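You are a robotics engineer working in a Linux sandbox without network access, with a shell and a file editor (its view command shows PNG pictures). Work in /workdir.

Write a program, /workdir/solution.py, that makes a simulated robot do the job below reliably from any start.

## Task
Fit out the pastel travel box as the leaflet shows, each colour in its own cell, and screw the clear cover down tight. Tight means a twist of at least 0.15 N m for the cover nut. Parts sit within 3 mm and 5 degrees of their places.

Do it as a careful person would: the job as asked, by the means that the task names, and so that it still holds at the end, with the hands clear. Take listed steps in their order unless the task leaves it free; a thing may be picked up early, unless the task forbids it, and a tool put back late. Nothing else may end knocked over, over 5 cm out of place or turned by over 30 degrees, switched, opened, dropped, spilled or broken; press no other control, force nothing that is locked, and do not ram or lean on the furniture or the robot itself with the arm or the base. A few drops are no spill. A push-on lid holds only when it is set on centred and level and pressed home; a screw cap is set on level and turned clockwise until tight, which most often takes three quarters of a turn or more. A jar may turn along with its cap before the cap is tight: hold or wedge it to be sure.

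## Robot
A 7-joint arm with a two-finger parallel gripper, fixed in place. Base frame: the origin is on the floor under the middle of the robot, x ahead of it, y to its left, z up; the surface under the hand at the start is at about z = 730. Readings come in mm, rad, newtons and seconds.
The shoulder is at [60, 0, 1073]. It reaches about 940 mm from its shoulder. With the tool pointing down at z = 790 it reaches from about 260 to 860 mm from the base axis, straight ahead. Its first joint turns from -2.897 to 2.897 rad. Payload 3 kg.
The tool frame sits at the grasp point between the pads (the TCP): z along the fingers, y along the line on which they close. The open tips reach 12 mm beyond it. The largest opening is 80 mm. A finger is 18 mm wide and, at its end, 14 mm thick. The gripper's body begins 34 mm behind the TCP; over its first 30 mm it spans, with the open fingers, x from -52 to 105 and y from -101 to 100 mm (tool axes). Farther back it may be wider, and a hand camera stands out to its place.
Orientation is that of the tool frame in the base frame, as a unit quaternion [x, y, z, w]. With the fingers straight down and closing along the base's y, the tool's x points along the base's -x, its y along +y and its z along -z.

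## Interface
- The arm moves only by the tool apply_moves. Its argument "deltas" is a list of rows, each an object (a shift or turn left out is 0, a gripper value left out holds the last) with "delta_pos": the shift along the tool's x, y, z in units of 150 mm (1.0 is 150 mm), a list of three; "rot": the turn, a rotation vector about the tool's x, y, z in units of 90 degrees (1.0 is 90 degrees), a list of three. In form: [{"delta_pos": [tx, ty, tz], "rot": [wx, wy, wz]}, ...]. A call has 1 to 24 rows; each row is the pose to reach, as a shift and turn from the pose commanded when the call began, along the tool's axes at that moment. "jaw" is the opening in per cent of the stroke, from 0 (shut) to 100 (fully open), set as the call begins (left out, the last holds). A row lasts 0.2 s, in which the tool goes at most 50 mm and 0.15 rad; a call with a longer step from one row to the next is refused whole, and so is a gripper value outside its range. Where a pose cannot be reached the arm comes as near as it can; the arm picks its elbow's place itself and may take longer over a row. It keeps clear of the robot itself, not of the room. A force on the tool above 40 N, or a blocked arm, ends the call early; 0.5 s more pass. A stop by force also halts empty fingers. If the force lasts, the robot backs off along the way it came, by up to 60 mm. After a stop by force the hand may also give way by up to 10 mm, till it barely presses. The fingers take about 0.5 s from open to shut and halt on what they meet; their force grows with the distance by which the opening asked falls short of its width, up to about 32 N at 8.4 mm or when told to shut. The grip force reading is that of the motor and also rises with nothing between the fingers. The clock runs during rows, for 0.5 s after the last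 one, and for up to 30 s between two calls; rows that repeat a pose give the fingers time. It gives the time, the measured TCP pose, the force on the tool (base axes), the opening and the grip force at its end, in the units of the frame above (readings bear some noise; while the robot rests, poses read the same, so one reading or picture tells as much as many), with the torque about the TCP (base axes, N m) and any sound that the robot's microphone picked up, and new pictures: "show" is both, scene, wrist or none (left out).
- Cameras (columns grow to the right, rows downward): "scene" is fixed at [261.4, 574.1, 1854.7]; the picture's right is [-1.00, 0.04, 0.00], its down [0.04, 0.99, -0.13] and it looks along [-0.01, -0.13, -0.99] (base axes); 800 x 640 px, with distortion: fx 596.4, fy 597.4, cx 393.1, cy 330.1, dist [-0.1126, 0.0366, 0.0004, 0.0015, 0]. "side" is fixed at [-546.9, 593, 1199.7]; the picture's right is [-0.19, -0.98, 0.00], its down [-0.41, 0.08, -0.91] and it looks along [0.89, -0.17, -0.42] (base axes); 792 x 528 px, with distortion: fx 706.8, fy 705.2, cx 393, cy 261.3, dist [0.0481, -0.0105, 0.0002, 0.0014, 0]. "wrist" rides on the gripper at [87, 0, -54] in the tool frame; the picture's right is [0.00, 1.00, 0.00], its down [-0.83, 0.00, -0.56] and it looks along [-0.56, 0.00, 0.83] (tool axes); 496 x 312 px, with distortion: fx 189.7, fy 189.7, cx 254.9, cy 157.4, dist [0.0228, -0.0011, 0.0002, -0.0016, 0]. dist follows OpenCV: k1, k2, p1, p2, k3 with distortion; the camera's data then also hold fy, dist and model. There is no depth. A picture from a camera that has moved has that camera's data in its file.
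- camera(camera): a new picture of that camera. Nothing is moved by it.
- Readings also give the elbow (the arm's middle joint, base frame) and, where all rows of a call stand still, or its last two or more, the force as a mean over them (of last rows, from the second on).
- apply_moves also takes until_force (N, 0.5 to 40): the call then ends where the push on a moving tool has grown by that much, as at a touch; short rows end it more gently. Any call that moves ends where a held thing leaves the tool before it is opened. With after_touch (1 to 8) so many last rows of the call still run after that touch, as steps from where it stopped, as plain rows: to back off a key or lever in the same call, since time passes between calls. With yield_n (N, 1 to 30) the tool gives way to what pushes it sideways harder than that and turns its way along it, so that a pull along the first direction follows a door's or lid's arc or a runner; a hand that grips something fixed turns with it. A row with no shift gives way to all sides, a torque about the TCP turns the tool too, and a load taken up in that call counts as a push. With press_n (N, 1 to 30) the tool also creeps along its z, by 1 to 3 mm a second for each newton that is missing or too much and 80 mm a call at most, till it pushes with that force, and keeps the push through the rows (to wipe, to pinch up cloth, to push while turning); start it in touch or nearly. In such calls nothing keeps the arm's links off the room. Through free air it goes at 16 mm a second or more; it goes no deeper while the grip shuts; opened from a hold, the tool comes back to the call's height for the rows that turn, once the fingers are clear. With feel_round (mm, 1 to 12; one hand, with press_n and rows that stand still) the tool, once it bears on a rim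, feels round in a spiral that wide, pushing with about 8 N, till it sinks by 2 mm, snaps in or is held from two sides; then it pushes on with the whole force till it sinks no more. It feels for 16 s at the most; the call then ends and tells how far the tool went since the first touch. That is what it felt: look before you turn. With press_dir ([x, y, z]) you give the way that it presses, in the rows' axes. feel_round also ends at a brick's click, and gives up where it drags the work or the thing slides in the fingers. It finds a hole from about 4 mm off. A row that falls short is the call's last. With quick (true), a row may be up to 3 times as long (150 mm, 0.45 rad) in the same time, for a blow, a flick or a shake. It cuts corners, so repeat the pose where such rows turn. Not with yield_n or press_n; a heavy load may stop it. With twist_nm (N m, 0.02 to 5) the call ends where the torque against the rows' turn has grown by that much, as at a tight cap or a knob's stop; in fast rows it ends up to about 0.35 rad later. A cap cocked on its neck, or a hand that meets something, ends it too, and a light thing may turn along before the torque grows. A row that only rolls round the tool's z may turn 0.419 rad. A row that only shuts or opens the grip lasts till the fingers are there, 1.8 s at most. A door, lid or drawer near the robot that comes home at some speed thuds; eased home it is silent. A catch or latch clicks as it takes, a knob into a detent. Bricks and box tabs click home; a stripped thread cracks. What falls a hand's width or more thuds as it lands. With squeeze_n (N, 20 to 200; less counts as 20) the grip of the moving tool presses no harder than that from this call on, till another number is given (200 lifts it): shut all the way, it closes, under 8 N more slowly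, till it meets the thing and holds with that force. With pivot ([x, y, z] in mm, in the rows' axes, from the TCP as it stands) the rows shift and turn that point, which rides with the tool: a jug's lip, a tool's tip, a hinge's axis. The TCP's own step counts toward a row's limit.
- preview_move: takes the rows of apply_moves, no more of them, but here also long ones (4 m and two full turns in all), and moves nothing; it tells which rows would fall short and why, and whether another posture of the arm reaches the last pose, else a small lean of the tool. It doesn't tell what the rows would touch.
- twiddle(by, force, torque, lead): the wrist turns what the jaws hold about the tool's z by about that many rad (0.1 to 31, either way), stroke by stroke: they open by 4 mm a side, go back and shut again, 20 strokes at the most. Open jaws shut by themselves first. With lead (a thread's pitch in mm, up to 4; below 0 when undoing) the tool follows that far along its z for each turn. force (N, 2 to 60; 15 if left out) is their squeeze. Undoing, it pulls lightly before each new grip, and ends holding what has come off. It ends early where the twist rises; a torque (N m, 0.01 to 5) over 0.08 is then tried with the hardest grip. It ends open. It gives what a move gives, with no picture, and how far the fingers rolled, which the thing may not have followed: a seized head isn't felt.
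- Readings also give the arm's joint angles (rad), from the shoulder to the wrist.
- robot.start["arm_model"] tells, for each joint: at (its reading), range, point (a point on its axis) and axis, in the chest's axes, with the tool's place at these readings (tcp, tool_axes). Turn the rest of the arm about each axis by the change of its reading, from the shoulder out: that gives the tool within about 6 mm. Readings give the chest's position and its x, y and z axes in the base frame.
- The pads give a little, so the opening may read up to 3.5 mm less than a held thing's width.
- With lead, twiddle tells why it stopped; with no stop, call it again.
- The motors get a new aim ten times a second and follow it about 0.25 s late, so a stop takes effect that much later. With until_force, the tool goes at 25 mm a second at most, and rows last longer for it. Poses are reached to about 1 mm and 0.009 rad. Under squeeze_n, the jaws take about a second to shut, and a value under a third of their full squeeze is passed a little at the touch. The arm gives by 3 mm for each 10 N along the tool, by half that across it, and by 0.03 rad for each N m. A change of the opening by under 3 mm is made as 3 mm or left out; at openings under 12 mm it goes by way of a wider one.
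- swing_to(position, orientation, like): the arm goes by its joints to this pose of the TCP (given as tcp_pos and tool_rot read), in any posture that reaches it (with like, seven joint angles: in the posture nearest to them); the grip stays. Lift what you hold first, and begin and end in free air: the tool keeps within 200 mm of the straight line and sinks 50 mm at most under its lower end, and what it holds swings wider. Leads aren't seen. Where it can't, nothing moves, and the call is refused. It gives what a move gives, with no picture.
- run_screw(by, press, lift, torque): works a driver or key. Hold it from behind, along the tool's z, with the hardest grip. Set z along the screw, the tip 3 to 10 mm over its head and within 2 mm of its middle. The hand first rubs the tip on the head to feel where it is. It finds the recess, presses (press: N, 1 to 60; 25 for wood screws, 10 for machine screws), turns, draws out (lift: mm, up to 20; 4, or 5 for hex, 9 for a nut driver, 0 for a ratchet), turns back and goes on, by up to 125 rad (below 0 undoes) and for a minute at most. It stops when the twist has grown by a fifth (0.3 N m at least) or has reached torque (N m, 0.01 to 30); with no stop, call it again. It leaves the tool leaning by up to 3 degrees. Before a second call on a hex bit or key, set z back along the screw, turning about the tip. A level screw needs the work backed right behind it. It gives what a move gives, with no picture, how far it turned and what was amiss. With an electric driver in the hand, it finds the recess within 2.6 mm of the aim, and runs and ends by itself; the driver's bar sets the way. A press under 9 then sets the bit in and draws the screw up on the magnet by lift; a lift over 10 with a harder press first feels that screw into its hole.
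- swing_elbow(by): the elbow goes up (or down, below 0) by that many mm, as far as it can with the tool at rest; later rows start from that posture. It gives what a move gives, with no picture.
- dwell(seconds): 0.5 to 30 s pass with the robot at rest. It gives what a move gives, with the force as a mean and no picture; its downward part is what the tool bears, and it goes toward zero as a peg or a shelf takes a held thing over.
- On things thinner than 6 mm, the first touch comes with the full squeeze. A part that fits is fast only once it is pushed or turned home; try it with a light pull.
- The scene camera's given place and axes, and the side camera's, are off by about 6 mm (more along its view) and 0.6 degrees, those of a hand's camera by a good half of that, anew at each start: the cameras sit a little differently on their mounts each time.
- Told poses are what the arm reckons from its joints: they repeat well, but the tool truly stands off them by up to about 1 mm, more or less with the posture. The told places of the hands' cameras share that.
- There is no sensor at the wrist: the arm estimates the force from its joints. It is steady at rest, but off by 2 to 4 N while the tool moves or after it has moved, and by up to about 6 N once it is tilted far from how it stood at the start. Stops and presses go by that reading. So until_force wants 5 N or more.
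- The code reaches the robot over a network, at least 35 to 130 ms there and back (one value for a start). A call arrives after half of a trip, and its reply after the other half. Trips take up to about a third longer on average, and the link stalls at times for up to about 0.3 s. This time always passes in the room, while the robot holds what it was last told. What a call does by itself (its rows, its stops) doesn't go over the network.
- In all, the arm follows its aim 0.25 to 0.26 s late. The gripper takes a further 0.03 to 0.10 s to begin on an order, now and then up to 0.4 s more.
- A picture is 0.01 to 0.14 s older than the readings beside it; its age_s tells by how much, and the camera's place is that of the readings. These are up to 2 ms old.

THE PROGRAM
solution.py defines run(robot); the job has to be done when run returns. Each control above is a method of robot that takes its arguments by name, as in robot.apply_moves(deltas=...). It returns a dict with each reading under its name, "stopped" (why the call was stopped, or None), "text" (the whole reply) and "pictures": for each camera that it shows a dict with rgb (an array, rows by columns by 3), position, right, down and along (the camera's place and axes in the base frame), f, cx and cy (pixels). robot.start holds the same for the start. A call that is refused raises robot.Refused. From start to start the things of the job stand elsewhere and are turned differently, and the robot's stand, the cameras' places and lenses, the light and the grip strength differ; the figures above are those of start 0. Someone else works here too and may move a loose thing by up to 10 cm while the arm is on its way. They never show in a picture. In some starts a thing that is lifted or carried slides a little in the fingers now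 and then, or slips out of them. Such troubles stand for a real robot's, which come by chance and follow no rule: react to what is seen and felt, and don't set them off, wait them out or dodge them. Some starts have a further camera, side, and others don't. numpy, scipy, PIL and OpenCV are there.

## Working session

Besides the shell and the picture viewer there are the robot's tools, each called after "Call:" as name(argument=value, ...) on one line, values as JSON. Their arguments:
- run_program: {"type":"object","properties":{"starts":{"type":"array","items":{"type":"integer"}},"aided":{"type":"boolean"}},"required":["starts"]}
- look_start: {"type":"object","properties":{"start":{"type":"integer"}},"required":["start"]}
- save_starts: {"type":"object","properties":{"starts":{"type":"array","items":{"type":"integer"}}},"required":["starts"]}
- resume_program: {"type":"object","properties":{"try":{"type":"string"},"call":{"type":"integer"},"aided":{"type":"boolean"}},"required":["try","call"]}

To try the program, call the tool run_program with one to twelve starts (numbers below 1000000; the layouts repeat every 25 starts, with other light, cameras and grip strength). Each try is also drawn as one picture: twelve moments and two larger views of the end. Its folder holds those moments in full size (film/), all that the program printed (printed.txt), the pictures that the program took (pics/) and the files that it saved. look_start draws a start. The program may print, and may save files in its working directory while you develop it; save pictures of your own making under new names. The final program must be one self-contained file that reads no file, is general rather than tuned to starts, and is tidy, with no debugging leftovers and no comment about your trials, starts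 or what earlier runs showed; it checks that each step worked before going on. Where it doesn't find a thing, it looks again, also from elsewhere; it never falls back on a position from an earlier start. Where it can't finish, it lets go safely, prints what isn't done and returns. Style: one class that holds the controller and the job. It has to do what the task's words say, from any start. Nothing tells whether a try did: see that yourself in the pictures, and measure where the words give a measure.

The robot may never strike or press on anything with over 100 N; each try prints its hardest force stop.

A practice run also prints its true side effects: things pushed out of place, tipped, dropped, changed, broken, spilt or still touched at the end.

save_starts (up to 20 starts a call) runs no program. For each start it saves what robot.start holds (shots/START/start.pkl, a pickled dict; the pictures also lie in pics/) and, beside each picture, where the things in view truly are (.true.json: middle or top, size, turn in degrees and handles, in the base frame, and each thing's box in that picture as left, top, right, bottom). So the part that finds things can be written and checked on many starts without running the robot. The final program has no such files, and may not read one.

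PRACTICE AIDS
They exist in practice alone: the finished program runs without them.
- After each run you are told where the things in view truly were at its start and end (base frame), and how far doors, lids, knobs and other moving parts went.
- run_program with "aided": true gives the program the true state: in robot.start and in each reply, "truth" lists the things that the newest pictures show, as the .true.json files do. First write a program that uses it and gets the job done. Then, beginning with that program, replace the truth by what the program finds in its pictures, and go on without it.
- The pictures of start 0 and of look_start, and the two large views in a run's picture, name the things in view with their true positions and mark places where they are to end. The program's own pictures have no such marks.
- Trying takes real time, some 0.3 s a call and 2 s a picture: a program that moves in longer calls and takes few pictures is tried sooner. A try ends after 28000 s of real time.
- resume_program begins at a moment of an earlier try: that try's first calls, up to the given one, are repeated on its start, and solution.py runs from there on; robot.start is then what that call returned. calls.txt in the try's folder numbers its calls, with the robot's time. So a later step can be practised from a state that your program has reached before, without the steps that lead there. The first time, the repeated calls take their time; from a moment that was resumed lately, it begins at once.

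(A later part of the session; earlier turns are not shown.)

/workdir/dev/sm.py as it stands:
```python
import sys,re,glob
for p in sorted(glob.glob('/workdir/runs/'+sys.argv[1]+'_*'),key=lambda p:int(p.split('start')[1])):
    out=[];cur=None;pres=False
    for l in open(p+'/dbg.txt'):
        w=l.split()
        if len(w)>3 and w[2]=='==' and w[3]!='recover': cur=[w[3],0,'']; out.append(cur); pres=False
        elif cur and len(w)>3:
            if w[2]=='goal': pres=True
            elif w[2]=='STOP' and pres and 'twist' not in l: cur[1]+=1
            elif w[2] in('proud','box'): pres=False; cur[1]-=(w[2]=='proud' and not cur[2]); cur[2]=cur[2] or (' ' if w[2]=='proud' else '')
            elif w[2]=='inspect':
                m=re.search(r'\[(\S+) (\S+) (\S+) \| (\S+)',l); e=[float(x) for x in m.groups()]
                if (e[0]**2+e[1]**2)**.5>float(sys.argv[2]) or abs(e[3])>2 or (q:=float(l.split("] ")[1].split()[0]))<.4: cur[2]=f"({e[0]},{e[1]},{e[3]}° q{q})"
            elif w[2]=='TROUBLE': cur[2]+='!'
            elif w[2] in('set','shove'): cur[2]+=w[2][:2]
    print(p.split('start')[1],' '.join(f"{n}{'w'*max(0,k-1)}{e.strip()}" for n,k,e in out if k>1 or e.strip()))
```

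Call:
run_program(starts=[63,64,65,66,67,68,69,70,75,80,81,82])

```text
start 63: the program ran to its end; ended at 1225 s after 1021 calls; force stops 0; side effects: none; picture: runs/043_start63/film.png
truly, at the start (base frame, mm): pastel travel box middle [538.0, 472.0, 764.0], turned -44.0 degrees; short divider middle [388.0, 748.0, 747.0], turned -48.0 degrees; short divider middle [594.0, 596.0, 747.0], turned -44.0 degrees; short divider middle [702.0, 490.0, 747.0], turned -44.0 degrees; long divider middle [452.0, 333.0, 747.0], turned -50.0 degrees; long divider middle [462.0, 393.0, 747.0], turned -44.0 degrees; jumbo pastel middle [198.0, 705.0, 748.0], turned 171.0 degrees; jumbo pastel middle [260.0, 566.0, 748.0], turned -146.0 degrees; jumbo pastel middle [346.0, 643.0, 748.0], turned -73.0 degrees; jumbo pastel middle [191.0, 564.0, 748.0], turned -45.0 degrees; jumbo pastel middle [223.0, 617.0, 748.0], turned 46.0 degrees; jumbo pastel middle [429.0, 762.0, 748.0], turned -59.0 degrees; jumbo pastel middle [289.0, 704.0, 748.0], turned 133.0 degrees; jumbo pastel middle [422.0, 655.0, 748.0], turned -49.0 degrees; jumbo pastel middle [339.0, 569.0, 748.0], turned -40.0 degrees; jumbo pastel middle [272.0, 806.0, 747.0], turned 77.0 degrees
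truly, at the end (base frame, mm): pastel travel box middle [541.0, 477.0, 764.0], turned -44.0 degrees; short divider middle [594.0, 440.0, 755.0], turned -134.0 degrees; short divider middle [548.0, 484.0, 755.0], turned -134.0 degrees; short divider middle [502.0, 528.0, 755.0], turned 46.0 degrees; long divider middle [535.0, 470.0, 755.0], turned 136.0 degrees; long divider middle [561.0, 498.0, 755.0], turned -44.0 degrees; jumbo pastel middle [505.0, 578.0, 756.0], turned 136.0 degrees; jumbo pastel middle [552.0, 534.0, 756.0], turned 135.0 degrees; jumbo pastel middle [598.0, 489.0, 756.0], turned -44.0 degrees; jumbo pastel middle [644.0, 444.0, 756.0], turned -44.0 degrees; jumbo pastel middle [479.0, 551.0, 756.0], turned -44.0 degrees; jumbo pastel middle [526.0, 506.0, 756.0], turned -44.0 degrees; jumbo pastel middle [572.0, 462.0, 756.0], turned 136.0 degrees; jumbo pastel middle [618.0, 417.0, 756.0], turned -44.0 degrees; jumbo pastel middle [452.0, 525.0, 756.0], turned -44.0 degrees; jumbo pastel middle [498.0, 480.0, 756.0], turned -43.0 degrees
The box is fitted out and both nuts are tight.
done 20 real 1296

start 64: the program ran to its end; ended at 1093 s after 921 calls; force stops 0; side effects: none; picture: runs/043_start64/film.png
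truly, at the start (base frame, mm): pastel travel box middle [359.0, 458.0, 764.0], turned -45.0 degrees; short divider middle [274.0, 794.0, 747.0], turned 48.0 degrees; short divider middle [448.0, 513.0, 747.0], turned -40.0 degrees; short divider middle [523.0, 474.0, 747.0], turned -45.0 degrees; long divider middle [256.0, 355.0, 747.0], turned -45.0 degrees; long divider middle [281.0, 380.0, 747.0], turned -45.0 degrees; jumbo pastel middle [156.0, 675.0, 748.0], turned 42.0 degrees; jumbo pastel middle [5.0, 598.0, 748.0], turned -36.0 degrees; jumbo pastel middle [112.0, 598.0, 748.0], turned 36.0 degrees; jumbo pastel middle [-33.0, 750.0, 739.0], turned 135.0 degrees; jumbo pastel middle [71.0, 547.0, 748.0], turned -150.0 degrees; jumbo pastel middle [220.0, 721.0, 748.0], turned -33.0 degrees; jumbo pastel middle [50.0, 836.0, 739.0], turned 12.0 degrees; jumbo pastel middle [245.0, 642.0, 748.0], turned -49.0 degrees; jumbo pastel middle [160.0, 557.0, 748.0], turned -41.0 degrees; jumbo pastel middle [153.0, 803.0, 748.0], turned 0.0 degrees
truly, at the end (base frame, mm): pastel travel box middle [341.0, 446.0, 764.0], turned -45.0 degrees; short divider middle [393.0, 408.0, 755.0], turned 45.0 degrees; short divider middle [347.0, 454.0, 755.0], turned 45.0 degrees; short divider middle [302.0, 499.0, 755.0], turned 45.0 degrees; long divider middle [334.0, 440.0, 755.0], turned -45.0 degrees; long divider middle [361.0, 467.0, 755.0], turned -45.0 degrees; jumbo pastel middle [307.0, 548.0, 756.0], turned 135.0 degrees; jumbo pastel middle [352.0, 503.0, 756.0], turned -45.0 degrees; jumbo pastel middle [397.0, 458.0, 756.0], turned -45.0 degrees; jumbo pastel middle [442.0, 412.0, 756.0], turned 135.0 degrees; jumbo pastel middle [280.0, 522.0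, 756.0], turned -45.0 degrees; jumbo pastel middle [325.0, 476.0, 756.0], turned -46.0 degrees; jumbo pastel middle [370.0, 430.0, 756.0], turned -45.0 degrees; jumbo pastel middle [415.0, 385.0, 756.0], turned -45.0 degrees; jumbo pastel middle [252.0, 495.0, 756.0], turned -45.0 degrees; jumbo pastel middle [297.0, 450.0, 756.0], turned -45.0 degrees
The box is fitted out and both nuts are tight.
done 20 real 1191

start 65: the program ran to its end; ended at 1147 s after 932 calls; force stops 0; side effects: none; picture: runs/043_start65/film.png
truly, at the start (base frame, mm): pastel travel box middle [465.0, 352.0, 764.0], turned -45.0 degrees; short divider middle [414.0, 583.0, 747.0], turned -45.0 degrees; short divider middle [521.0, 476.0, 747.0], turned -45.0 degrees; short divider middle [629.0, 368.0, 747.0], turned -45.0 degrees; long divider middle [362.0, 249.0, 747.0], turned -45.0 degrees; long divider middle [387.0, 274.0, 747.0], turned -45.0 degrees; jumbo pastel middle [229.0, 618.0, 748.0], turned 6.0 degrees; jumbo pastel middle [154.0, 660.0, 745.0], turned 165.0 degrees; jumbo pastel middle [308.0, 494.0, 748.0], turned -51.0 degrees; jumbo pastel middle [58.0, 700.0, 739.0], turned 115.0 degrees; jumbo pastel middle [57.0, 605.0, 739.0], turned 173.0 degrees; jumbo pastel middle [329.0, 698.0, 748.0], turned 60.0 degrees; jumbo pastel middle [138.0, 506.0, 748.0], turned -79.0 degrees; jumbo pastel middle [339.0, 578.0, 748.0], turned 166.0 degrees; jumbo pastel middle [258.0, 456.0, 748.0], turned -35.0 degrees; jumbo pastel middle [279.0, 726.0, 748.0], turned -28.0 degrees
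truly, at the end (base frame, mm): pastel travel box middle [465.0, 352.0, 764.0], turned -45.0 degrees; short divider middle [427.0, 404.0, 755.0], turned -135.0 degrees; short divider middle [517.0, 313.0, 755.0], turned -135.0 degrees; short divider middle [472.0, 359.0, 755.0], turned 45.0 degrees; long divider middle [459.0, 345.0, 755.0], turned -45.0 degrees; long divider middle [486.0, 372.0, 755.0], turned -45.0 degrees; jumbo pastel middle [431.0, 453.0, 756.0], turned -45.0 degrees; jumbo pastel middle [475.0, 408.0, 756.0], turned 135.0 degrees; jumbo pastel middle [522.0, 362.0, 756.0], turned -45.0 degrees; jumbo pastel middle [567.0, 316.0, 756.0], turned 134.0 degrees; jumbo pastel middle [405.0, 425.0, 756.0], turned 135.0 degrees; jumbo pastel middle [449.0, 380.0, 756.0], turned -44.0 degrees; jumbo pastel middle [495.0, 335.0, 756.0], turned -45.0 degrees; jumbo pastel middle [540.0, 290.0, 756.0], turned 135.0 degrees; jumbo pastel middle [378.0, 400.0, 756.0], turned -45.0 degrees; jumbo pastel middle [423.0, 354.0, 756.0], turned -45.0 degrees
The box is fitted out and both nuts are tight.
done 20 real 1247

start 66: the program ran to its end; ended at 1163 s after 919 calls; force stops 0; side effects: none; picture: runs/043_start66/film.png
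truly, at the start (base frame, mm): pastel travel box middle [579.0, 18.0, 764.0], turned -90.0 degrees; short divider middle [708.0, 217.0, 747.0], turned -90.0 degrees; short divider middle [707.0, 65.0, 747.0], turned -90.0 degrees; short divider middle [707.0, -87.0, 747.0], turned -90.0 degrees; long divider middle [434.0, 18.0, 747.0], turned -90.0 degrees; long divider middle [470.0, 18.0, 747.0], turned -90.0 degrees; jumbo pastel middle [617.0, 302.0, 748.0], turned -31.0 degrees; jumbo pastel middle [461.0, 248.0, 748.0], turned 178.0 degrees; jumbo pastel middle [570.0, 229.0, 748.0], turned -96.0 degrees; jumbo pastel middle [479.0, 408.0, 748.0], turned -129.0 degrees; jumbo pastel middle [610.0, 398.0, 748.0], turned -136.0 degrees; jumbo pastel middle [704.0, 496.0, 739.0], turned 34.0 degrees; jumbo pastel middle [513.0, 521.0, 739.0], turned 40.0 degrees; jumbo pastel middle [673.0, 217.0, 748.0], turned -67.0 degrees; jumbo pastel middle [544.0, 403.0, 748.0], turned -67.0 degrees; jumbo pastel middle [693.0, 404.0, 748.0], turned -168.0 degrees
truly, at the end (base frame, mm): pastel travel box middle [579.0, 20.0, 764.0], turned -90.0 degrees; short divider middle [589.0, 20.0, 755.0], turned 180.0 degrees; short divider middle [589.0, 84.0, 755.0], turned -1.0 degrees; short divider middle [589.0, -44.0, 755.0], turned 0.0 degrees; long divider middle [570.0, 20.0, 755.0], turned -90.0 degrees; long divider middle [608.0, 20.0, 755.0], turned -90.0 degrees; jumbo pastel middle [628.0, 116.0, 756.0], turned -91.0 degrees; jumbo pastel middle [627.0, 52.0, 756.0], turned 89.0 degrees; jumbo pastel middle [627.0, -13.0, 756.0], turned -91.0 degrees; jumbo pastel middle [626.0, -76.0, 756.0], turned 90.0 degrees; jumbo pastel middle [590.0, 116.0, 756.0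], turned -90.0 degrees; jumbo pastel middle [589.0, 52.0, 756.0], turned 89.0 degrees; jumbo pastel middle [589.0, -12.0, 756.0], turned -90.0 degrees; jumbo pastel middle [588.0, -77.0, 756.0], turned -91.0 degrees; jumbo pastel middle [552.0, 116.0, 756.0], turned -90.0 degrees; jumbo pastel middle [551.0, 52.0, 756.0], turned 90.0 degrees
The box is fitted out and both nuts are tight.
done 20 real 1241

start 67: the program ran to its end; ended at 1182 s after 958 calls; force stops 0; side effects: none; picture: runs/043_start67/film.png
truly, at the start (base frame, mm): pastel travel box middle [535.0, 422.0, 764.0], turned -45.0 degrees; short divider middle [244.0, 815.0, 738.0], turned -118.0 degrees; short divider middle [592.0, 547.0, 747.0], turned -45.0 degrees; short divider middle [699.0, 439.0, 747.0], turned -45.0 degrees; long divider middle [433.0, 320.0, 747.0], turned -45.0 degrees; long divider middle [458.0, 345.0, 747.0], turned -45.0 degrees; jumbo pastel middle [321.0, 622.0, 748.0], turned -46.0 degrees; jumbo pastel middle [313.0, 484.0, 748.0], turned -58.0 degrees; jumbo pastel middle [421.0, 593.0, 748.0], turned 1.0 degrees; jumbo pastel middle [221.0, 565.0, 748.0], turned 68.0 degrees; jumbo pastel middle [298.0, 713.0, 748.0], turned 117.0 degrees; jumbo pastel middle [487.0, 640.0, 748.0], turned 145.0 degrees; jumbo pastel middle [224.0, 701.0, 748.0], turned -54.0 degrees; jumbo pastel middle [382.0, 776.0, 748.0], turned 51.0 degrees; jumbo pastel middle [337.0, 522.0, 748.0], turned -41.0 degrees; jumbo pastel middle [453.0, 749.0, 748.0], turned 6.0 degrees
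truly, at the end (base frame, mm): pastel travel box middle [538.0, 421.0, 764.0], turned -45.0 degrees; short divider middle [590.0, 383.0, 755.0], turned -135.0 degrees; short divider middle [499.0, 474.0, 755.0], turned 45.0 degrees; short divider middle [545.0, 428.0, 755.0], turned 45.0 degrees; long divider middle [531.0, 415.0, 755.0], turned -45.0 degrees; long divider middle [558.0, 442.0, 755.0], turned -45.0 degrees; jumbo pastel middle [502.0, 524.0, 756.0], turned -45.0 degrees; jumbo pastel middle [548.0, 479.0, 756.0], turned -45.0 degrees; jumbo pastel middle [594.0, 434.0, 756.0], turned -45.0 degrees; jumbo pastel middle [639.0, 389.0, 756.0], turned -45.0 degrees; jumbo pastel middle [476.0, 496.0, 756.0], turned 136.0 degrees; jumbo pastel middle [522.0, 451.0, 756.0], turned 135.0 degrees; jumbo pastel middle [567.0, 407.0, 756.0], turned -45.0 degrees; jumbo pastel middle [612.0, 362.0, 756.0], turned -45.0 degrees; jumbo pastel middle [449.0, 469.0, 756.0], turned -44.0 degrees; jumbo pastel middle [495.0, 425.0, 756.0], turned -45.0 degrees
The box is fitted out and both nuts are tight.
done 20 real 1273

start 68: the program ran to its end; ended at 1047 s after 904 calls; force stops 0; side effects: none; picture: runs/043_start68/film.png
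truly, at the start (base frame, mm): pastel travel box middle [543.0, -72.0, 764.0], turned -90.0 degrees; short divider middle [642.0, 208.0, 747.0], turned 0.0 degrees; short divider middle [671.0, -23.0, 747.0], turned -90.0 degrees; short divider middle [672.0, -175.0, 747.0], turned -90.0 degrees; long divider middle [398.0, -73.0, 747.0], turned -90.0 degrees; long divider middle [434.0, -73.0, 747.0], turned -90.0 degrees; jumbo pastel middle [531.0, 221.0, 748.0], turned -90.0 degrees; jumbo pastel middle [505.0, 299.0, 748.0], turned 37.0 degrees; jumbo pastel middle [367.0, 147.0, 748.0], turned -90.0 degrees; jumbo pastel middle [399.0, 287.0, 748.0], turned 147.0 degrees; jumbo pastel middle [575.0, 297.0, 748.0], turned 101.0 degrees; jumbo pastel middle [653.0, 370.0, 739.0], turned -172.0 degrees; jumbo pastel middle [389.0, 464.0, 739.0], turned -91.0 degrees; jumbo pastel middle [591.0, 139.0, 748.0], turned -94.0 degrees; jumbo pastel middle [565.0, 422.0, 739.0], turned 87.0 degrees; jumbo pastel middle [653.0, 279.0, 748.0], turned -159.0 degrees
truly, at the end (base frame, mm): pastel travel box middle [540.0, -72.0, 764.0], turned -90.0 degrees; short divider middle [549.0, -136.0, 755.0], turned 0.0 degrees; short divider middle [549.0, -8.0, 755.0], turned 0.0 degrees; short divider middle [549.0, -72.0, 755.0], turned 0.0 degrees; long divider middle [530.0, -72.0, 755.0], turned -90.0 degrees; long divider middle [568.0, -72.0, 755.0], turned -90.0 degrees; jumbo pastel middle [587.0, 23.0, 756.0], turned -90.0 degrees; jumbo pastel middle [587.0, -39.0, 756.0], turned -90.0 degrees; jumbo pastel middle [587.0, -104.0, 756.0], turned -90.0 degrees; jumbo pastel middle [588.0, -168.0, 756.0], turned 91.0 degrees; jumbo pastel middle [549.0, 23.0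, 756.0], turned 90.0 degrees; jumbo pastel middle [549.0, -40.0, 756.0], turned 90.0 degrees; jumbo pastel middle [550.0, -104.0, 756.0], turned -90.0 degrees; jumbo pastel middle [550.0, -168.0, 756.0], turned -90.0 degrees; jumbo pastel middle [511.0, 25.0, 756.0], turned 90.0 degrees; jumbo pastel middle [511.0, -41.0, 756.0], turned 90.0 degrees
The box is fitted out and both nuts are tight.
done 20 real 1173

start 69: the program ran to its end; ended at 1176 s after 920 calls; force stops 0; side effects: none; picture: runs/043_start69/film.png
truly, at the start (base frame, mm): pastel travel box middle [577.0, 120.0, 764.0], turned -90.0 degrees; short divider middle [694.0, 392.0, 747.0], turned -120.0 degrees; short divider middle [705.0, 168.0, 747.0], turned -90.0 degrees; short divider middle [705.0, 16.0, 747.0], turned -90.0 degrees; long divider middle [432.0, 120.0, 747.0], turned -90.0 degrees; long divider middle [468.0, 120.0, 747.0], turned -90.0 degrees; jumbo pastel middle [463.0, 479.0, 748.0], turned 87.0 degrees; jumbo pastel middle [502.0, 356.0, 748.0], turned 36.0 degrees; jumbo pastel middle [569.0, 359.0, 748.0], turned -123.0 degrees; jumbo pastel middle [415.0, 511.0, 748.0], turned -122.0 degrees; jumbo pastel middle [577.0, 429.0, 748.0], turned 61.0 degrees; jumbo pastel middle [686.0, 493.0, 748.0], turned 171.0 degrees; jumbo pastel middle [488.0, 599.0, 739.0], turned -91.0 degrees; jumbo pastel middle [670.0, 572.0, 739.0], turned -18.0 degrees; jumbo pastel middle [622.0, 612.0, 739.0], turned -139.0 degrees; jumbo pastel middle [743.0, 470.0, 748.0], turned 73.0 degrees
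truly, at the end (base frame, mm): pastel travel box middle [578.0, 114.0, 764.0], turned -90.0 degrees; short divider middle [587.0, 51.0, 755.0], turned 180.0 degrees; short divider middle [588.0, 178.0, 755.0], turned 0.0 degrees; short divider middle [588.0, 115.0, 755.0], turned 0.0 degrees; long divider middle [569.0, 115.0, 755.0], turned -90.0 degrees; long divider middle [607.0, 114.0, 755.0], turned -90.0 degrees; jumbo pastel middle [626.0, 211.0, 756.0], turned 90.0 degrees; jumbo pastel middle [626.0, 147.0, 756.0], turned 90.0 degrees; jumbo pastel middle [626.0, 83.0, 756.0], turned -90.0 degrees; jumbo pastel middle [626.0, 21.0, 756.0], turned -91.0 degrees; jumbo pastel middle [588.0, 211.0, 756.0], turned 89.0 degrees; jumbo pastel middle [587.0, 149.0, 756.0], turned 90.0 degrees; jumbo pastel middle [588.0, 84.0, 756.0], turned -90.0 degrees; jumbo pastel middle [588.0, 18.0, 756.0], turned -90.0 degrees; jumbo pastel middle [551.0, 211.0, 756.0], turned -90.0 degrees; jumbo pastel middle [550.0, 147.0, 756.0], turned 90.0 degrees
The box is fitted out and both nuts are tight.
done 20 real 1319

start 70: the program ran to its end; ended at 1090 s after 922 calls; force stops 0; side effects: none; picture: runs/043_start70/film.png
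truly, at the start (base frame, mm): pastel travel box middle [499.0, 362.0, 764.0], turned -48.0 degrees; short divider middle [365.0, 747.0, 747.0], turned -177.0 degrees; short divider middle [576.0, 422.0, 747.0], turned 134.0 degrees; short divider middle [663.0, 371.0, 747.0], turned -48.0 degrees; long divider middle [391.0, 265.0, 747.0], turned -48.0 degrees; long divider middle [418.0, 289.0, 747.0], turned -48.0 degrees; jumbo pastel middle [158.0, 483.0, 748.0], turned -46.0 degrees; jumbo pastel middle [50.0, 599.0, 739.0], turned -158.0 degrees; jumbo pastel middle [369.0, 501.0, 748.0], turned -126.0 degrees; jumbo pastel middle [210.0, 676.0, 747.0], turned -45.0 degrees; jumbo pastel middle [206.0, 492.0, 748.0], turned -51.0 degrees; jumbo pastel middle [339.0, 613.0, 748.0], turned -51.0 degrees; jumbo pastel middle [215.0, 603.0, 748.0], turned 161.0 degrees; jumbo pastel middle [454.0, 597.0, 748.0], turned 92.0 degrees; jumbo pastel middle [311.0, 526.0, 748.0], turned 39.0 degrees; jumbo pastel middle [442.0, 684.0, 748.0], turned 120.0 degrees
truly, at the end (base frame, mm): pastel travel box middle [480.0, 347.0, 764.0], turned -48.0 degrees; short divider middle [530.0, 306.0, 755.0], turned -138.0 degrees; short divider middle [487.0, 353.0, 755.0], turned -138.0 degrees; short divider middle [445.0, 401.0, 755.0], turned 42.0 degrees; long divider middle [474.0, 341.0, 755.0], turned -48.0 degrees; long divider middle [502.0, 366.0, 755.0], turned -48.0 degrees; jumbo pastel middle [452.0, 450.0, 756.0], turned -48.0 degrees; jumbo pastel middle [494.0, 403.0, 756.0], turned 132.0 degrees; jumbo pastel middle [538.0, 355.0, 756.0], turned 132.0 degrees; jumbo pastel middle [580.0, 308.0, 756.0], turned -48.0 degrees; jumbo pastel middle [424.0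, 425.0, 756.0], turned -48.0 degrees; jumbo pastel middle [466.0, 378.0, 756.0], turned -48.0 degrees; jumbo pastel middle [510.0, 329.0, 756.0], turned 131.0 degrees; jumbo pastel middle [552.0, 283.0, 756.0], turned -48.0 degrees; jumbo pastel middle [395.0, 399.0, 756.0], turned -48.0 degrees; jumbo pastel middle [437.0, 352.0, 756.0], turned 132.0 degrees
The box is fitted out and both nuts are tight.
done 20 real 1203

start 75: the program ran to its end; ended at 1160 s after 916 calls; force stops 0; side effects: none; picture: runs/043_start75/film.png
truly, at the start (base frame, mm): pastel travel box middle [429.0, 387.0, 764.0], turned -45.0 degrees; short divider middle [203.0, 771.0, 745.0], turned 126.0 degrees; short divider middle [448.0, 571.0, 747.0], turned -45.0 degrees; short divider middle [593.0, 404.0, 747.0], turned -45.0 degrees; long divider middle [327.0, 284.0, 747.0], turned -45.0 degrees; long divider middle [352.0, 310.0, 747.0], turned -45.0 degrees; jumbo pastel middle [215.0, 587.0, 748.0], turned -46.0 degrees; jumbo pastel middle [98.0, 517.0, 748.0], turned 58.0 degrees; jumbo pastel middle [150.0, 436.0, 748.0], turned 30.0 degrees; jumbo pastel middle [122.0, 667.0, 748.0], turned -89.0 degrees; jumbo pastel middle [51.0, 560.0, 748.0], turned 67.0 degrees; jumbo pastel middle [375.0, 713.0, 748.0], turned -93.0 degrees; jumbo pastel middle [175.0, 634.0, 748.0], turned 51.0 degrees; jumbo pastel middle [315.0, 571.0, 748.0], turned -49.0 degrees; jumbo pastel middle [186.0, 525.0, 748.0], turned -101.0 degrees; jumbo pastel middle [273.0, 696.0, 748.0], turned -106.0 degrees
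truly, at the end (base frame, mm): pastel travel box middle [429.0, 389.0, 764.0], turned -45.0 degrees; short divider middle [481.0, 351.0, 755.0], turned 45.0 degrees; short divider middle [390.0, 442.0, 755.0], turned -135.0 degrees; short divider middle [436.0, 397.0, 755.0], turned 45.0 degrees; long divider middle [422.0, 383.0, 755.0], turned -45.0 degrees; long divider middle [449.0, 410.0, 755.0], turned -45.0 degrees; jumbo pastel middle [394.0, 491.0, 756.0], turned -45.0 degrees; jumbo pastel middle [439.0, 447.0, 756.0], turned -45.0 degrees; jumbo pastel middle [485.0, 400.0, 756.0], turned -45.0 degrees; jumbo pastel middle [530.0, 356.0, 756.0], turned 136.0 degrees; jumbo pastel middle [366.0, 466.0, 756.0], turned -45.0 degrees; jumbo pastel middle [412.0, 420.0, 756.0], turned -45.0 degrees; jumbo pastel middle [457.0, 375.0, 756.0], turned -44.0 degrees; jumbo pastel middle [503.0, 329.0, 756.0], turned -45.0 degrees; jumbo pastel middle [340.0, 438.0, 756.0], turned -45.0 degrees; jumbo pastel middle [386.0, 393.0, 756.0], turned -44.0 degrees
The box is fitted out and both nuts are tight.
done 20 real 1309

start 80: the program ran to its end; ended at 1132 s after 932 calls; force stops 0; side effects: none; picture: runs/043_start80/film.png
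truly, at the start (base frame, mm): pastel travel box middle [590.0, 63.0, 764.0], turned -89.0 degrees; short divider middle [725.0, 497.0, 739.0], turned -24.0 degrees; short divider middle [711.0, 372.0, 747.0], turned -58.0 degrees; short divider middle [720.0, -39.0, 747.0], turned -89.0 degrees; long divider middle [445.0, 60.0, 747.0], turned -89.0 degrees; long divider middle [481.0, 61.0, 747.0], turned -89.0 degrees; jumbo pastel middle [575.0, 356.0, 748.0], turned -90.0 degrees; jumbo pastel middle [462.0, 594.0, 739.0], turned -115.0 degrees; jumbo pastel middle [575.0, 261.0, 748.0], turned -128.0 degrees; jumbo pastel middle [424.0, 423.0, 748.0], turned -69.0 degrees; jumbo pastel middle [502.0, 258.0, 748.0], turned 21.0 degrees; jumbo pastel middle [634.0, 357.0, 748.0], turned -92.0 degrees; jumbo pastel middle [476.0, 528.0, 739.0], turned -142.0 degrees; jumbo pastel middle [661.0, 268.0, 748.0], turned -155.0 degrees; jumbo pastel middle [524.0, 323.0, 748.0], turned 9.0 degrees; jumbo pastel middle [640.0, 408.0, 748.0], turned 172.0 degrees
truly, at the end (base frame, mm): pastel travel box middle [590.0, 64.0, 764.0], turned -89.0 degrees; short divider middle [602.0, 0.0, 755.0], turned -179.0 degrees; short divider middle [600.0, 64.0, 755.0], turned 1.0 degrees; short divider middle [599.0, 128.0, 755.0], turned 1.0 degrees; long divider middle [581.0, 64.0, 755.0], turned -89.0 degrees; long divider middle [619.0, 65.0, 755.0], turned -89.0 degrees; jumbo pastel middle [636.0, 161.0, 756.0], turned -89.0 degrees; jumbo pastel middle [637.0, 97.0, 756.0], turned -89.0 degrees; jumbo pastel middle [638.0, 33.0, 756.0], turned -89.0 degrees; jumbo pastel middle [639.0, -31.0, 756.0], turned -89.0 degrees; jumbo pastel middle [598.0, 160.0,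 756.0], turned 91.0 degrees; jumbo pastel middle [599.0, 96.0, 756.0], turned -89.0 degrees; jumbo pastel middle [600.0, 33.0, 756.0], turned 91.0 degrees; jumbo pastel middle [602.0, -30.0, 756.0], turned 91.0 degrees; jumbo pastel middle [560.0, 160.0, 756.0], turned -89.0 degrees; jumbo pastel middle [562.0, 96.0, 756.0], turned 91.0 degrees
The box is fitted out and both nuts are tight.
done 20 real 1210

start 81: the program ran to its end; ended at 1186 s after 989 calls; force stops 0; side effects: none; picture: runs/043_start81/film.png
truly, at the start (base frame, mm): pastel travel box middle [598.0, 24.0, 764.0], turned -89.0 degrees; short divider middle [751.0, 358.0, 747.0], turned -115.0 degrees; short divider middle [724.0, 75.0, 747.0], turned -89.0 degrees; short divider middle [707.0, -116.0, 747.0], turned 98.0 degrees; long divider middle [452.0, 21.0, 747.0], turned -89.0 degrees; long divider middle [488.0, 22.0, 747.0], turned -89.0 degrees; jumbo pastel middle [431.0, 353.0, 748.0], turned -119.0 degrees; jumbo pastel middle [422.0, 278.0, 748.0], turned -89.0 degrees; jumbo pastel middle [588.0, 318.0, 748.0], turned -55.0 degrees; jumbo pastel middle [458.0, 280.0, 748.0], turned 84.0 degrees; jumbo pastel middle [512.0, 398.0, 748.0], turned -116.0 degrees; jumbo pastel middle [641.0, 318.0, 748.0], turned -92.0 degrees; jumbo pastel middle [501.0, 538.0, 739.0], turned -10.0 degrees; jumbo pastel middle [675.0, 329.0, 748.0], turned 93.0 degrees; jumbo pastel middle [581.0, 413.0, 748.0], turned 75.0 degrees; jumbo pastel middle [699.0, 247.0, 748.0], turned 171.0 degrees
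truly, at the end (base frame, mm): pastel travel box middle [600.0, 22.0, 764.0], turned -89.0 degrees; short divider middle [611.0, -41.0, 755.0], turned -179.0 degrees; short divider middle [609.0, 87.0, 755.0], turned 1.0 degrees; short divider middle [610.0, 22.0, 755.0], turned -179.0 degrees; long divider middle [591.0, 22.0, 755.0], turned -89.0 degrees; long divider middle [630.0, 23.0, 755.0], turned -89.0 degrees; jumbo pastel middle [647.0, 119.0, 756.0], turned -88.0 degrees; jumbo pastel middle [648.0, 55.0, 756.0], turned -88.0 degrees; jumbo pastel middle [648.0, -9.0, 756.0], turned -89.0 degrees; jumbo pastel middle [650.0, -71.0, 756.0], turned 91.0 degrees; jumbo pastel middle [608.0, 119.0, 756.0], turned -89.0 degrees; jumbo pastel middle [610.0, 54.0, 756.0], turned -89.0 degrees; jumbo pastel middle [611.0, -10.0, 756.0], turned -89.0 degrees; jumbo pastel middle [613.0, -74.0, 756.0], turned 91.0 degrees; jumbo pastel middle [570.0, 118.0, 756.0], turned 91.0 degrees; jumbo pastel middle [572.0, 54.0, 756.0], turned 91.0 degrees
The box is fitted out and both nuts are tight.
done 20 real 1244

start 82: the program ran to its end; ended at 1118 s after 926 calls; force stops 0; side effects: none; picture: runs/043_start82/film.png
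truly, at the start (base frame, mm): pastel travel box middle [415.0, 360.0, 764.0], turned -45.0 degrees; short divider middle [362.0, 592.0, 747.0], turned -45.0 degrees; short divider middle [470.0, 485.0, 747.0], turned -45.0 degrees; short divider middle [579.0, 378.0, 747.0], turned -45.0 degrees; long divider middle [313.0, 257.0, 747.0], turned -45.0 degrees; long divider middle [388.0, 250.0, 747.0], turned -42.0 degrees; jumbo pastel middle [110.0, 682.0, 744.0], turned 127.0 degrees; jumbo pastel middle [87.0, 443.0, 748.0], turned 146.0 degrees; jumbo pastel middle [118.0, 519.0, 748.0], turned -42.0 degrees; jumbo pastel middle [-32.0, 630.0, 739.0], turned 54.0 degrees; jumbo pastel middle [45.0, 535.0, 748.0], turned -2.0 degrees; jumbo pastel middle [203.0, 753.0, 747.0], turned 97.0 degrees; jumbo pastel middle [239.0, 501.0, 748.0], turned -31.0 degrees; jumbo pastel middle [183.0, 660.0, 748.0], turned -10.0 degrees; jumbo pastel middle [175.0, 546.0, 748.0], turned 54.0 degrees; jumbo pastel middle [266.0, 707.0, 748.0], turned 8.0 degrees
truly, at the end (base frame, mm): pastel travel box middle [415.0, 361.0, 764.0], turned -45.0 degrees; short divider middle [422.0, 368.0, 755.0], turned -135.0 degrees; short divider middle [377.0, 413.0, 755.0], turned 45.0 degrees; short divider middle [467.0, 323.0, 755.0], turned 45.0 degrees; long divider middle [408.0, 354.0, 755.0], turned -45.0 degrees; long divider middle [435.0, 381.0, 755.0], turned -45.0 degrees; jumbo pastel middle [381.0, 462.0, 756.0], turned 135.0 degrees; jumbo pastel middle [425.0, 419.0, 756.0], turned 135.0 degrees; jumbo pastel middle [471.0, 372.0, 756.0], turned -45.0 degrees; jumbo pastel middle [517.0, 327.0, 756.0], turned -45.0 degrees; jumbo pastel middle [353.0, 435.0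, 756.0], turned -45.0 degrees; jumbo pastel middle [399.0, 390.0, 756.0], turned 135.0 degrees; jumbo pastel middle [444.0, 345.0, 756.0], turned -44.0 degrees; jumbo pastel middle [490.0, 300.0, 756.0], turned -45.0 degrees; jumbo pastel middle [326.0, 409.0, 756.0], turned -45.0 degrees; jumbo pastel middle [372.0, 363.0, 756.0], turned -45.0 degrees
The box is fitted out and both nuts are tight.
done 20 real 1200
```

```bash
cd /workdir; cat dev/tr.sh; dev/tr.sh 043 | cut -c1-200 | head -60; python dev/sm.py 043 1.5 | cut -c1-220 | head -50
```

```text
#!/bin/bash
# tr.sh prefix : troubles per run
for d in /workdir/runs/$1_*; do echo "# $(basename $d)"; awk '/== [0-9]/{s=$4" "$5} /TROUBLE|sound|Error|left the/{sub(/ +TROUBLE/,""); print "  ["s"]",substr($0,1,150)}' $d/dbg.txt; done
# 043_start63
  [4 long]  201  291.1 the long divider does not go in
# 043_start64
# 043_start65
# 043_start66
# 043_start67
# 043_start68
# 043_start69
# 043_start70
# 043_start75
# 043_start80
# 043_start81
  [19 nut]  723  885.9    STOP [363.0 -143.8 61.6 | -108.8 p0.1 r-0.0] F [-1.1  0.4 -0.9] w 0.0 stopped in row 1: the held thing left the tool; the commanded pos
  [19 nut]  723  885.9 the way was cut short (stopped in row 1: the held thing left the tool; the commanded pose is now the measured one)
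# 043_start82
63 2w 4wwwww!se 4w 6(-1.7,-2.0,1.0° q0.71) 7(1.5,-0.5,0.0° q0.69) 10se 14(-1.0,0.2,1.0° q0.33) 16(0.0,0.2,0.0° q0.35) 17w
64 11se 14se 16(1.2,0.5,0.0° q0.36)
65 10(-1.3,1.0,1.0° q0.54) 14(1.8,0.7,-1.0° q0.82) 15(1.0,1.2,-1.0° q0.45) 16(-1.0,1.5,-0.0° q0.5) 19se
66 6(-1.5,-0.5,1.0° q0.73) 15(2.0,-0.2,0.0° q0.41) 16(-1.5,0.2,0.0° q0.74)
67 10se 14(-0.7,0.8,-0.0° q0.39) 16(-1.3,1.0,1.0° q0.44) 18se
68 10(-2.0,-0.2,-0.0° q0.54) 11(-1.5,0.2,0.0° q0.72) 16(1.0,0.5,-0.0° q0.32)
69 2w 8(-2.5,0.5,1.0° q0.72) 12se 15(1.8,0.3,0.0° q0.43) 16(1.0,-0.2,0.0° q0.32)
70 12se 14se
75 10se 17w
80 1ww 2wsese 16(-1.5,0.2,0.0° q0.4)
81 0(1.5,0.4,0.0° q0.6) 3w 6se 9(1.2,1.0,1.0° q0.56) 10se 16(0.8,0.2,0.0° q0.28) 19!
82 5(2.0,0.0,-0.0° q0.76) 14(-1.8,0.5,-0.0° q0.7) 16(0.0,0.2,-1.0° q0.31)
```

View /workdir/runs/043_start63/film.png

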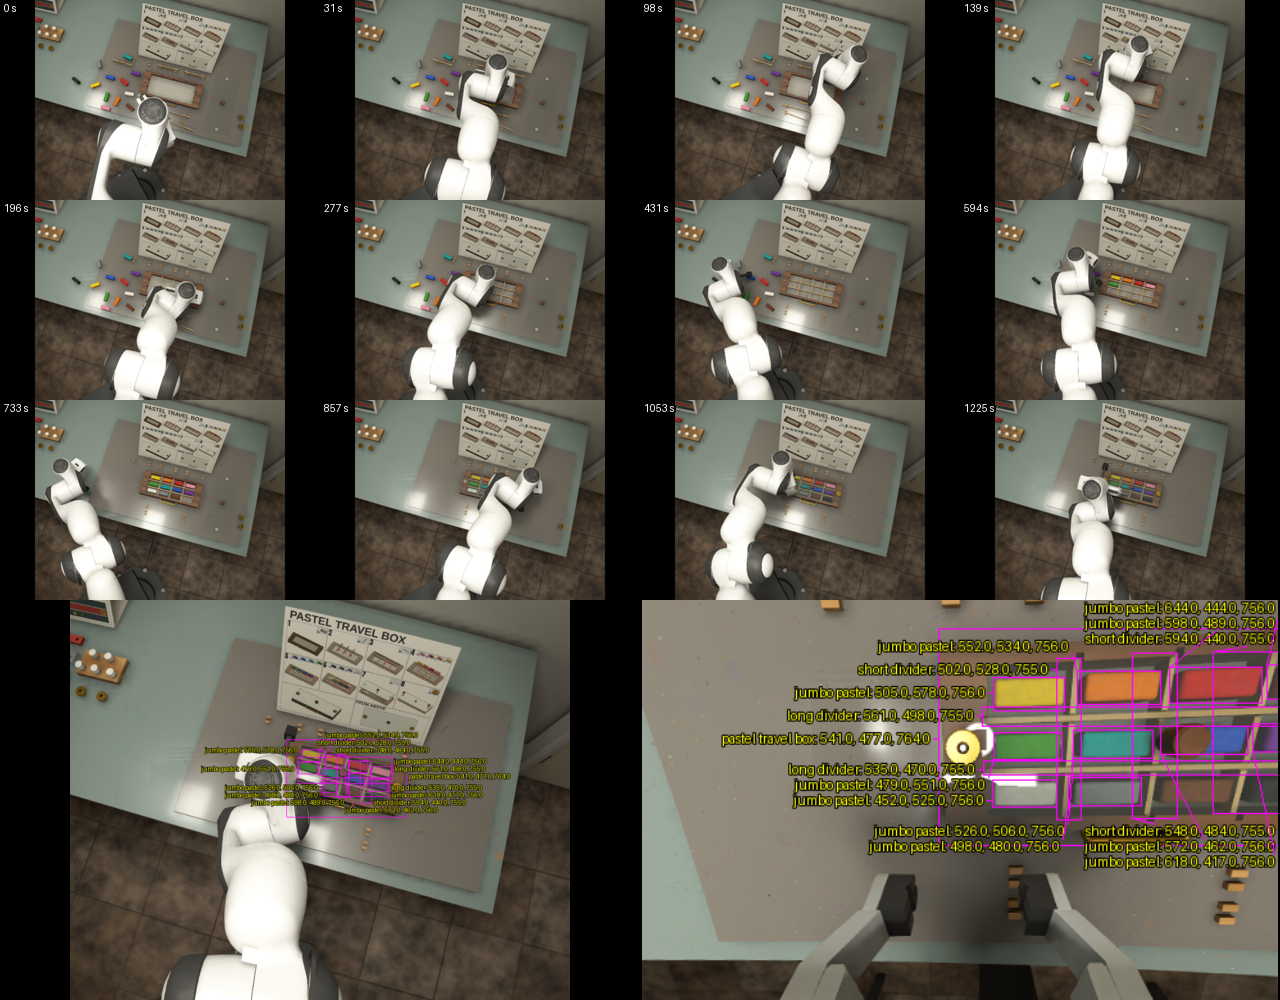

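```bash
cd /workdir && grep -l "left the tool" runs/*/dbg.txt | while read f; do echo $f; grep -B2 "STOP.*left the tool" $f | cut -c1-150; done | head -70; cat dev/cmp.py | head -40
```

```text
runs/031_start12/dbg.txt
 512  865.5    take [430.0 29.8 14.2 | 179.9 p10.3 r0.2] gap 3.3 cost 7.8 direct False t 0.8 w 23.4 [-0.3 0.0 11.4 | 180.0 p40.0 r0.0]
 512  865.5    set down [428.6 29.9 2.5 | -0.1 p-50.0 r0.4]
 513  883.1    STOP [433.2 33.7 54.2 | -179.7 p10.0 r0.2] F [-1.4  1.2 -0.1] w 0.0 stopped in row 2: the held thing left the tool; the commanded pose 
--
1036 1829.5    take [432.3 43.4 12.0 | -132.8 p1.1 r10.6] gap 2.6 cost 7.7 direct False t 0.3 w 24.5 [-2.5 0.0 10.2 | -164.7 p49.0 r11.7]
1036 1829.5    set down [433.0 46.7 1.6 | 44.8 p-52.8 r4.3]
1037 1839.7    STOP [436.3 47.8 52.2 | -131.8 p2.3 r10.6] F [-2.6  1.3 -1.1] w 0.0 stopped in row 2: the held thing left the tool; the commanded pose 
runs/031_start9/dbg.txt
 105  193.2    locate [36, 37]  [104.0 117.9 8.2 | 0.1 p-0.0 r0.1] 0.5
 109  198.6    take [93.7 111.7 20.0 | 0.2 p0.0 r-18.0] gap 1.5 cost 4.6 direct True t 9.7 w 3.5 [9.8 -0.0 12.8 | 0.0 p0.0 r-0.0]
 110  201.6    STOP [14.0 6.1 102.1 | 76.8 p2.6 r-0.8] F [-0.1  2.4 -2.4] w 0.0 stopped in row 12: the held thing left the tool; the commanded pose is
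runs/039_start54/dbg.txt
 633  931.2    locate [172, 174]  [414.6 69.8 7.5 | 0.7 p0.0 r0.0] 0.65
 637  937.0    take [414.4 69.5 16.4 | -99.3 p1.9 r0.5] gap 4.2 cost 0.0 direct True t 0.1 w 23.2 [0.2 0.0 8.4 | -100.0 p-0.0 r0.0]
 638  938.7    STOP [250.8 26.9 98.5 | -81.6 p-0.3 r-0.3] F [ 3.  -0.8  2.1] w 0.0 stopped in row 5: the held thing left the tool; the commanded pose 
runs/043_start81/dbg.txt
 718  880.1    locate [147, 148]  [377.3 -142.9 7.3 | -0.0 p-0.0 r-0.0] 0.66
 722  885.3    take [377.5 -143.0 14.9 | -110.0 p0.0 r-0.0] gap 2.9 cost 0.1 direct True t 0.1 w 24.8 [0.1 0.0 7.9 | -110.0 p-0.0 r0.0]
 723  885.9    STOP [363.0 -143.8 61.6 | -108.8 p0.1 r-0.0] F [-1.1  0.4 -0.9] w 0.0 stopped in row 1: the held thing left the tool; the commanded pos
import sys,re; sys.path.insert(0,'/workdir/dev')
from off import *
def errs(l):
    T=l['truth'] or []; B=l['box']; D=[carry(inv(B),t['centre']) for t in T if 'div' in t['name']]
    if len(D)<5: return {}
    off=np.mean(D,0); E={}
    for t in T:
        if 'pastel' in t['name'] and 'box' not in t['name']:
            x,y,z=carry(inv(B),t['centre'])-off
            if abs(x)<130 and abs(y)<55 and z<5: E[int((x+128)//64+4*((57-y)//38))]=np.array([wrap(x-32,64),wrap(y,38)])
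    return E
R=[]
for p in sorted(glob.glob('/workdir/runs/'+sys.argv[1]+'_*'),key=lambda p:int(p.split('start')[1])):
    L=pickle.load(open(p+'/log.pkl','rb'))['log']; cur=None; V={}
    for l in open(p+'/dbg.txt'):
        w=l.split()
        if len(w)>3 and w[2]=='==' and w[3]!='recover': cur=int(w[3])
        elif len(w)>3 and w[2]=='inspect' and 5<=cur<17:
            m=re.search(r'\[(\S+) (\S+) (\S+) \| (\S+)',l); V[cur-5]=(int(w[3]),np.array([float(x) for x in m.groups()]),float(w[-1]))
    for k,(n,e,q) in V.items():
        Es=[E[k] for l in L[n:] if sum(l['done'])<=17 and k in (E:=errs(l))]
        if Es:
            R.append([k,*e[:2],*Es[0],*Es[-1]])
            if norm(Es[-1])>1.6 or norm(Es[0]-e[:2])>1.3: print(p[-7:],k,list(SHADES)[k],'vis',e,q,'true',Es[0],Es[-1])
R=np.array(R); np.set_printoptions(precision=2)
print(len(R),'vis mean',R[:,1:3].mean(0),R[:,1:3].std(0),'true',R[:,3:5].mean(0),R[:,3:5].std(0),'diff',(R[:,1:3]-R[:,3:5]).mean(0),(R[:,1:3]-R[:,3:5]).std(0),'later',(R[:,5:7]-R[:,3:5]).std(0))
```

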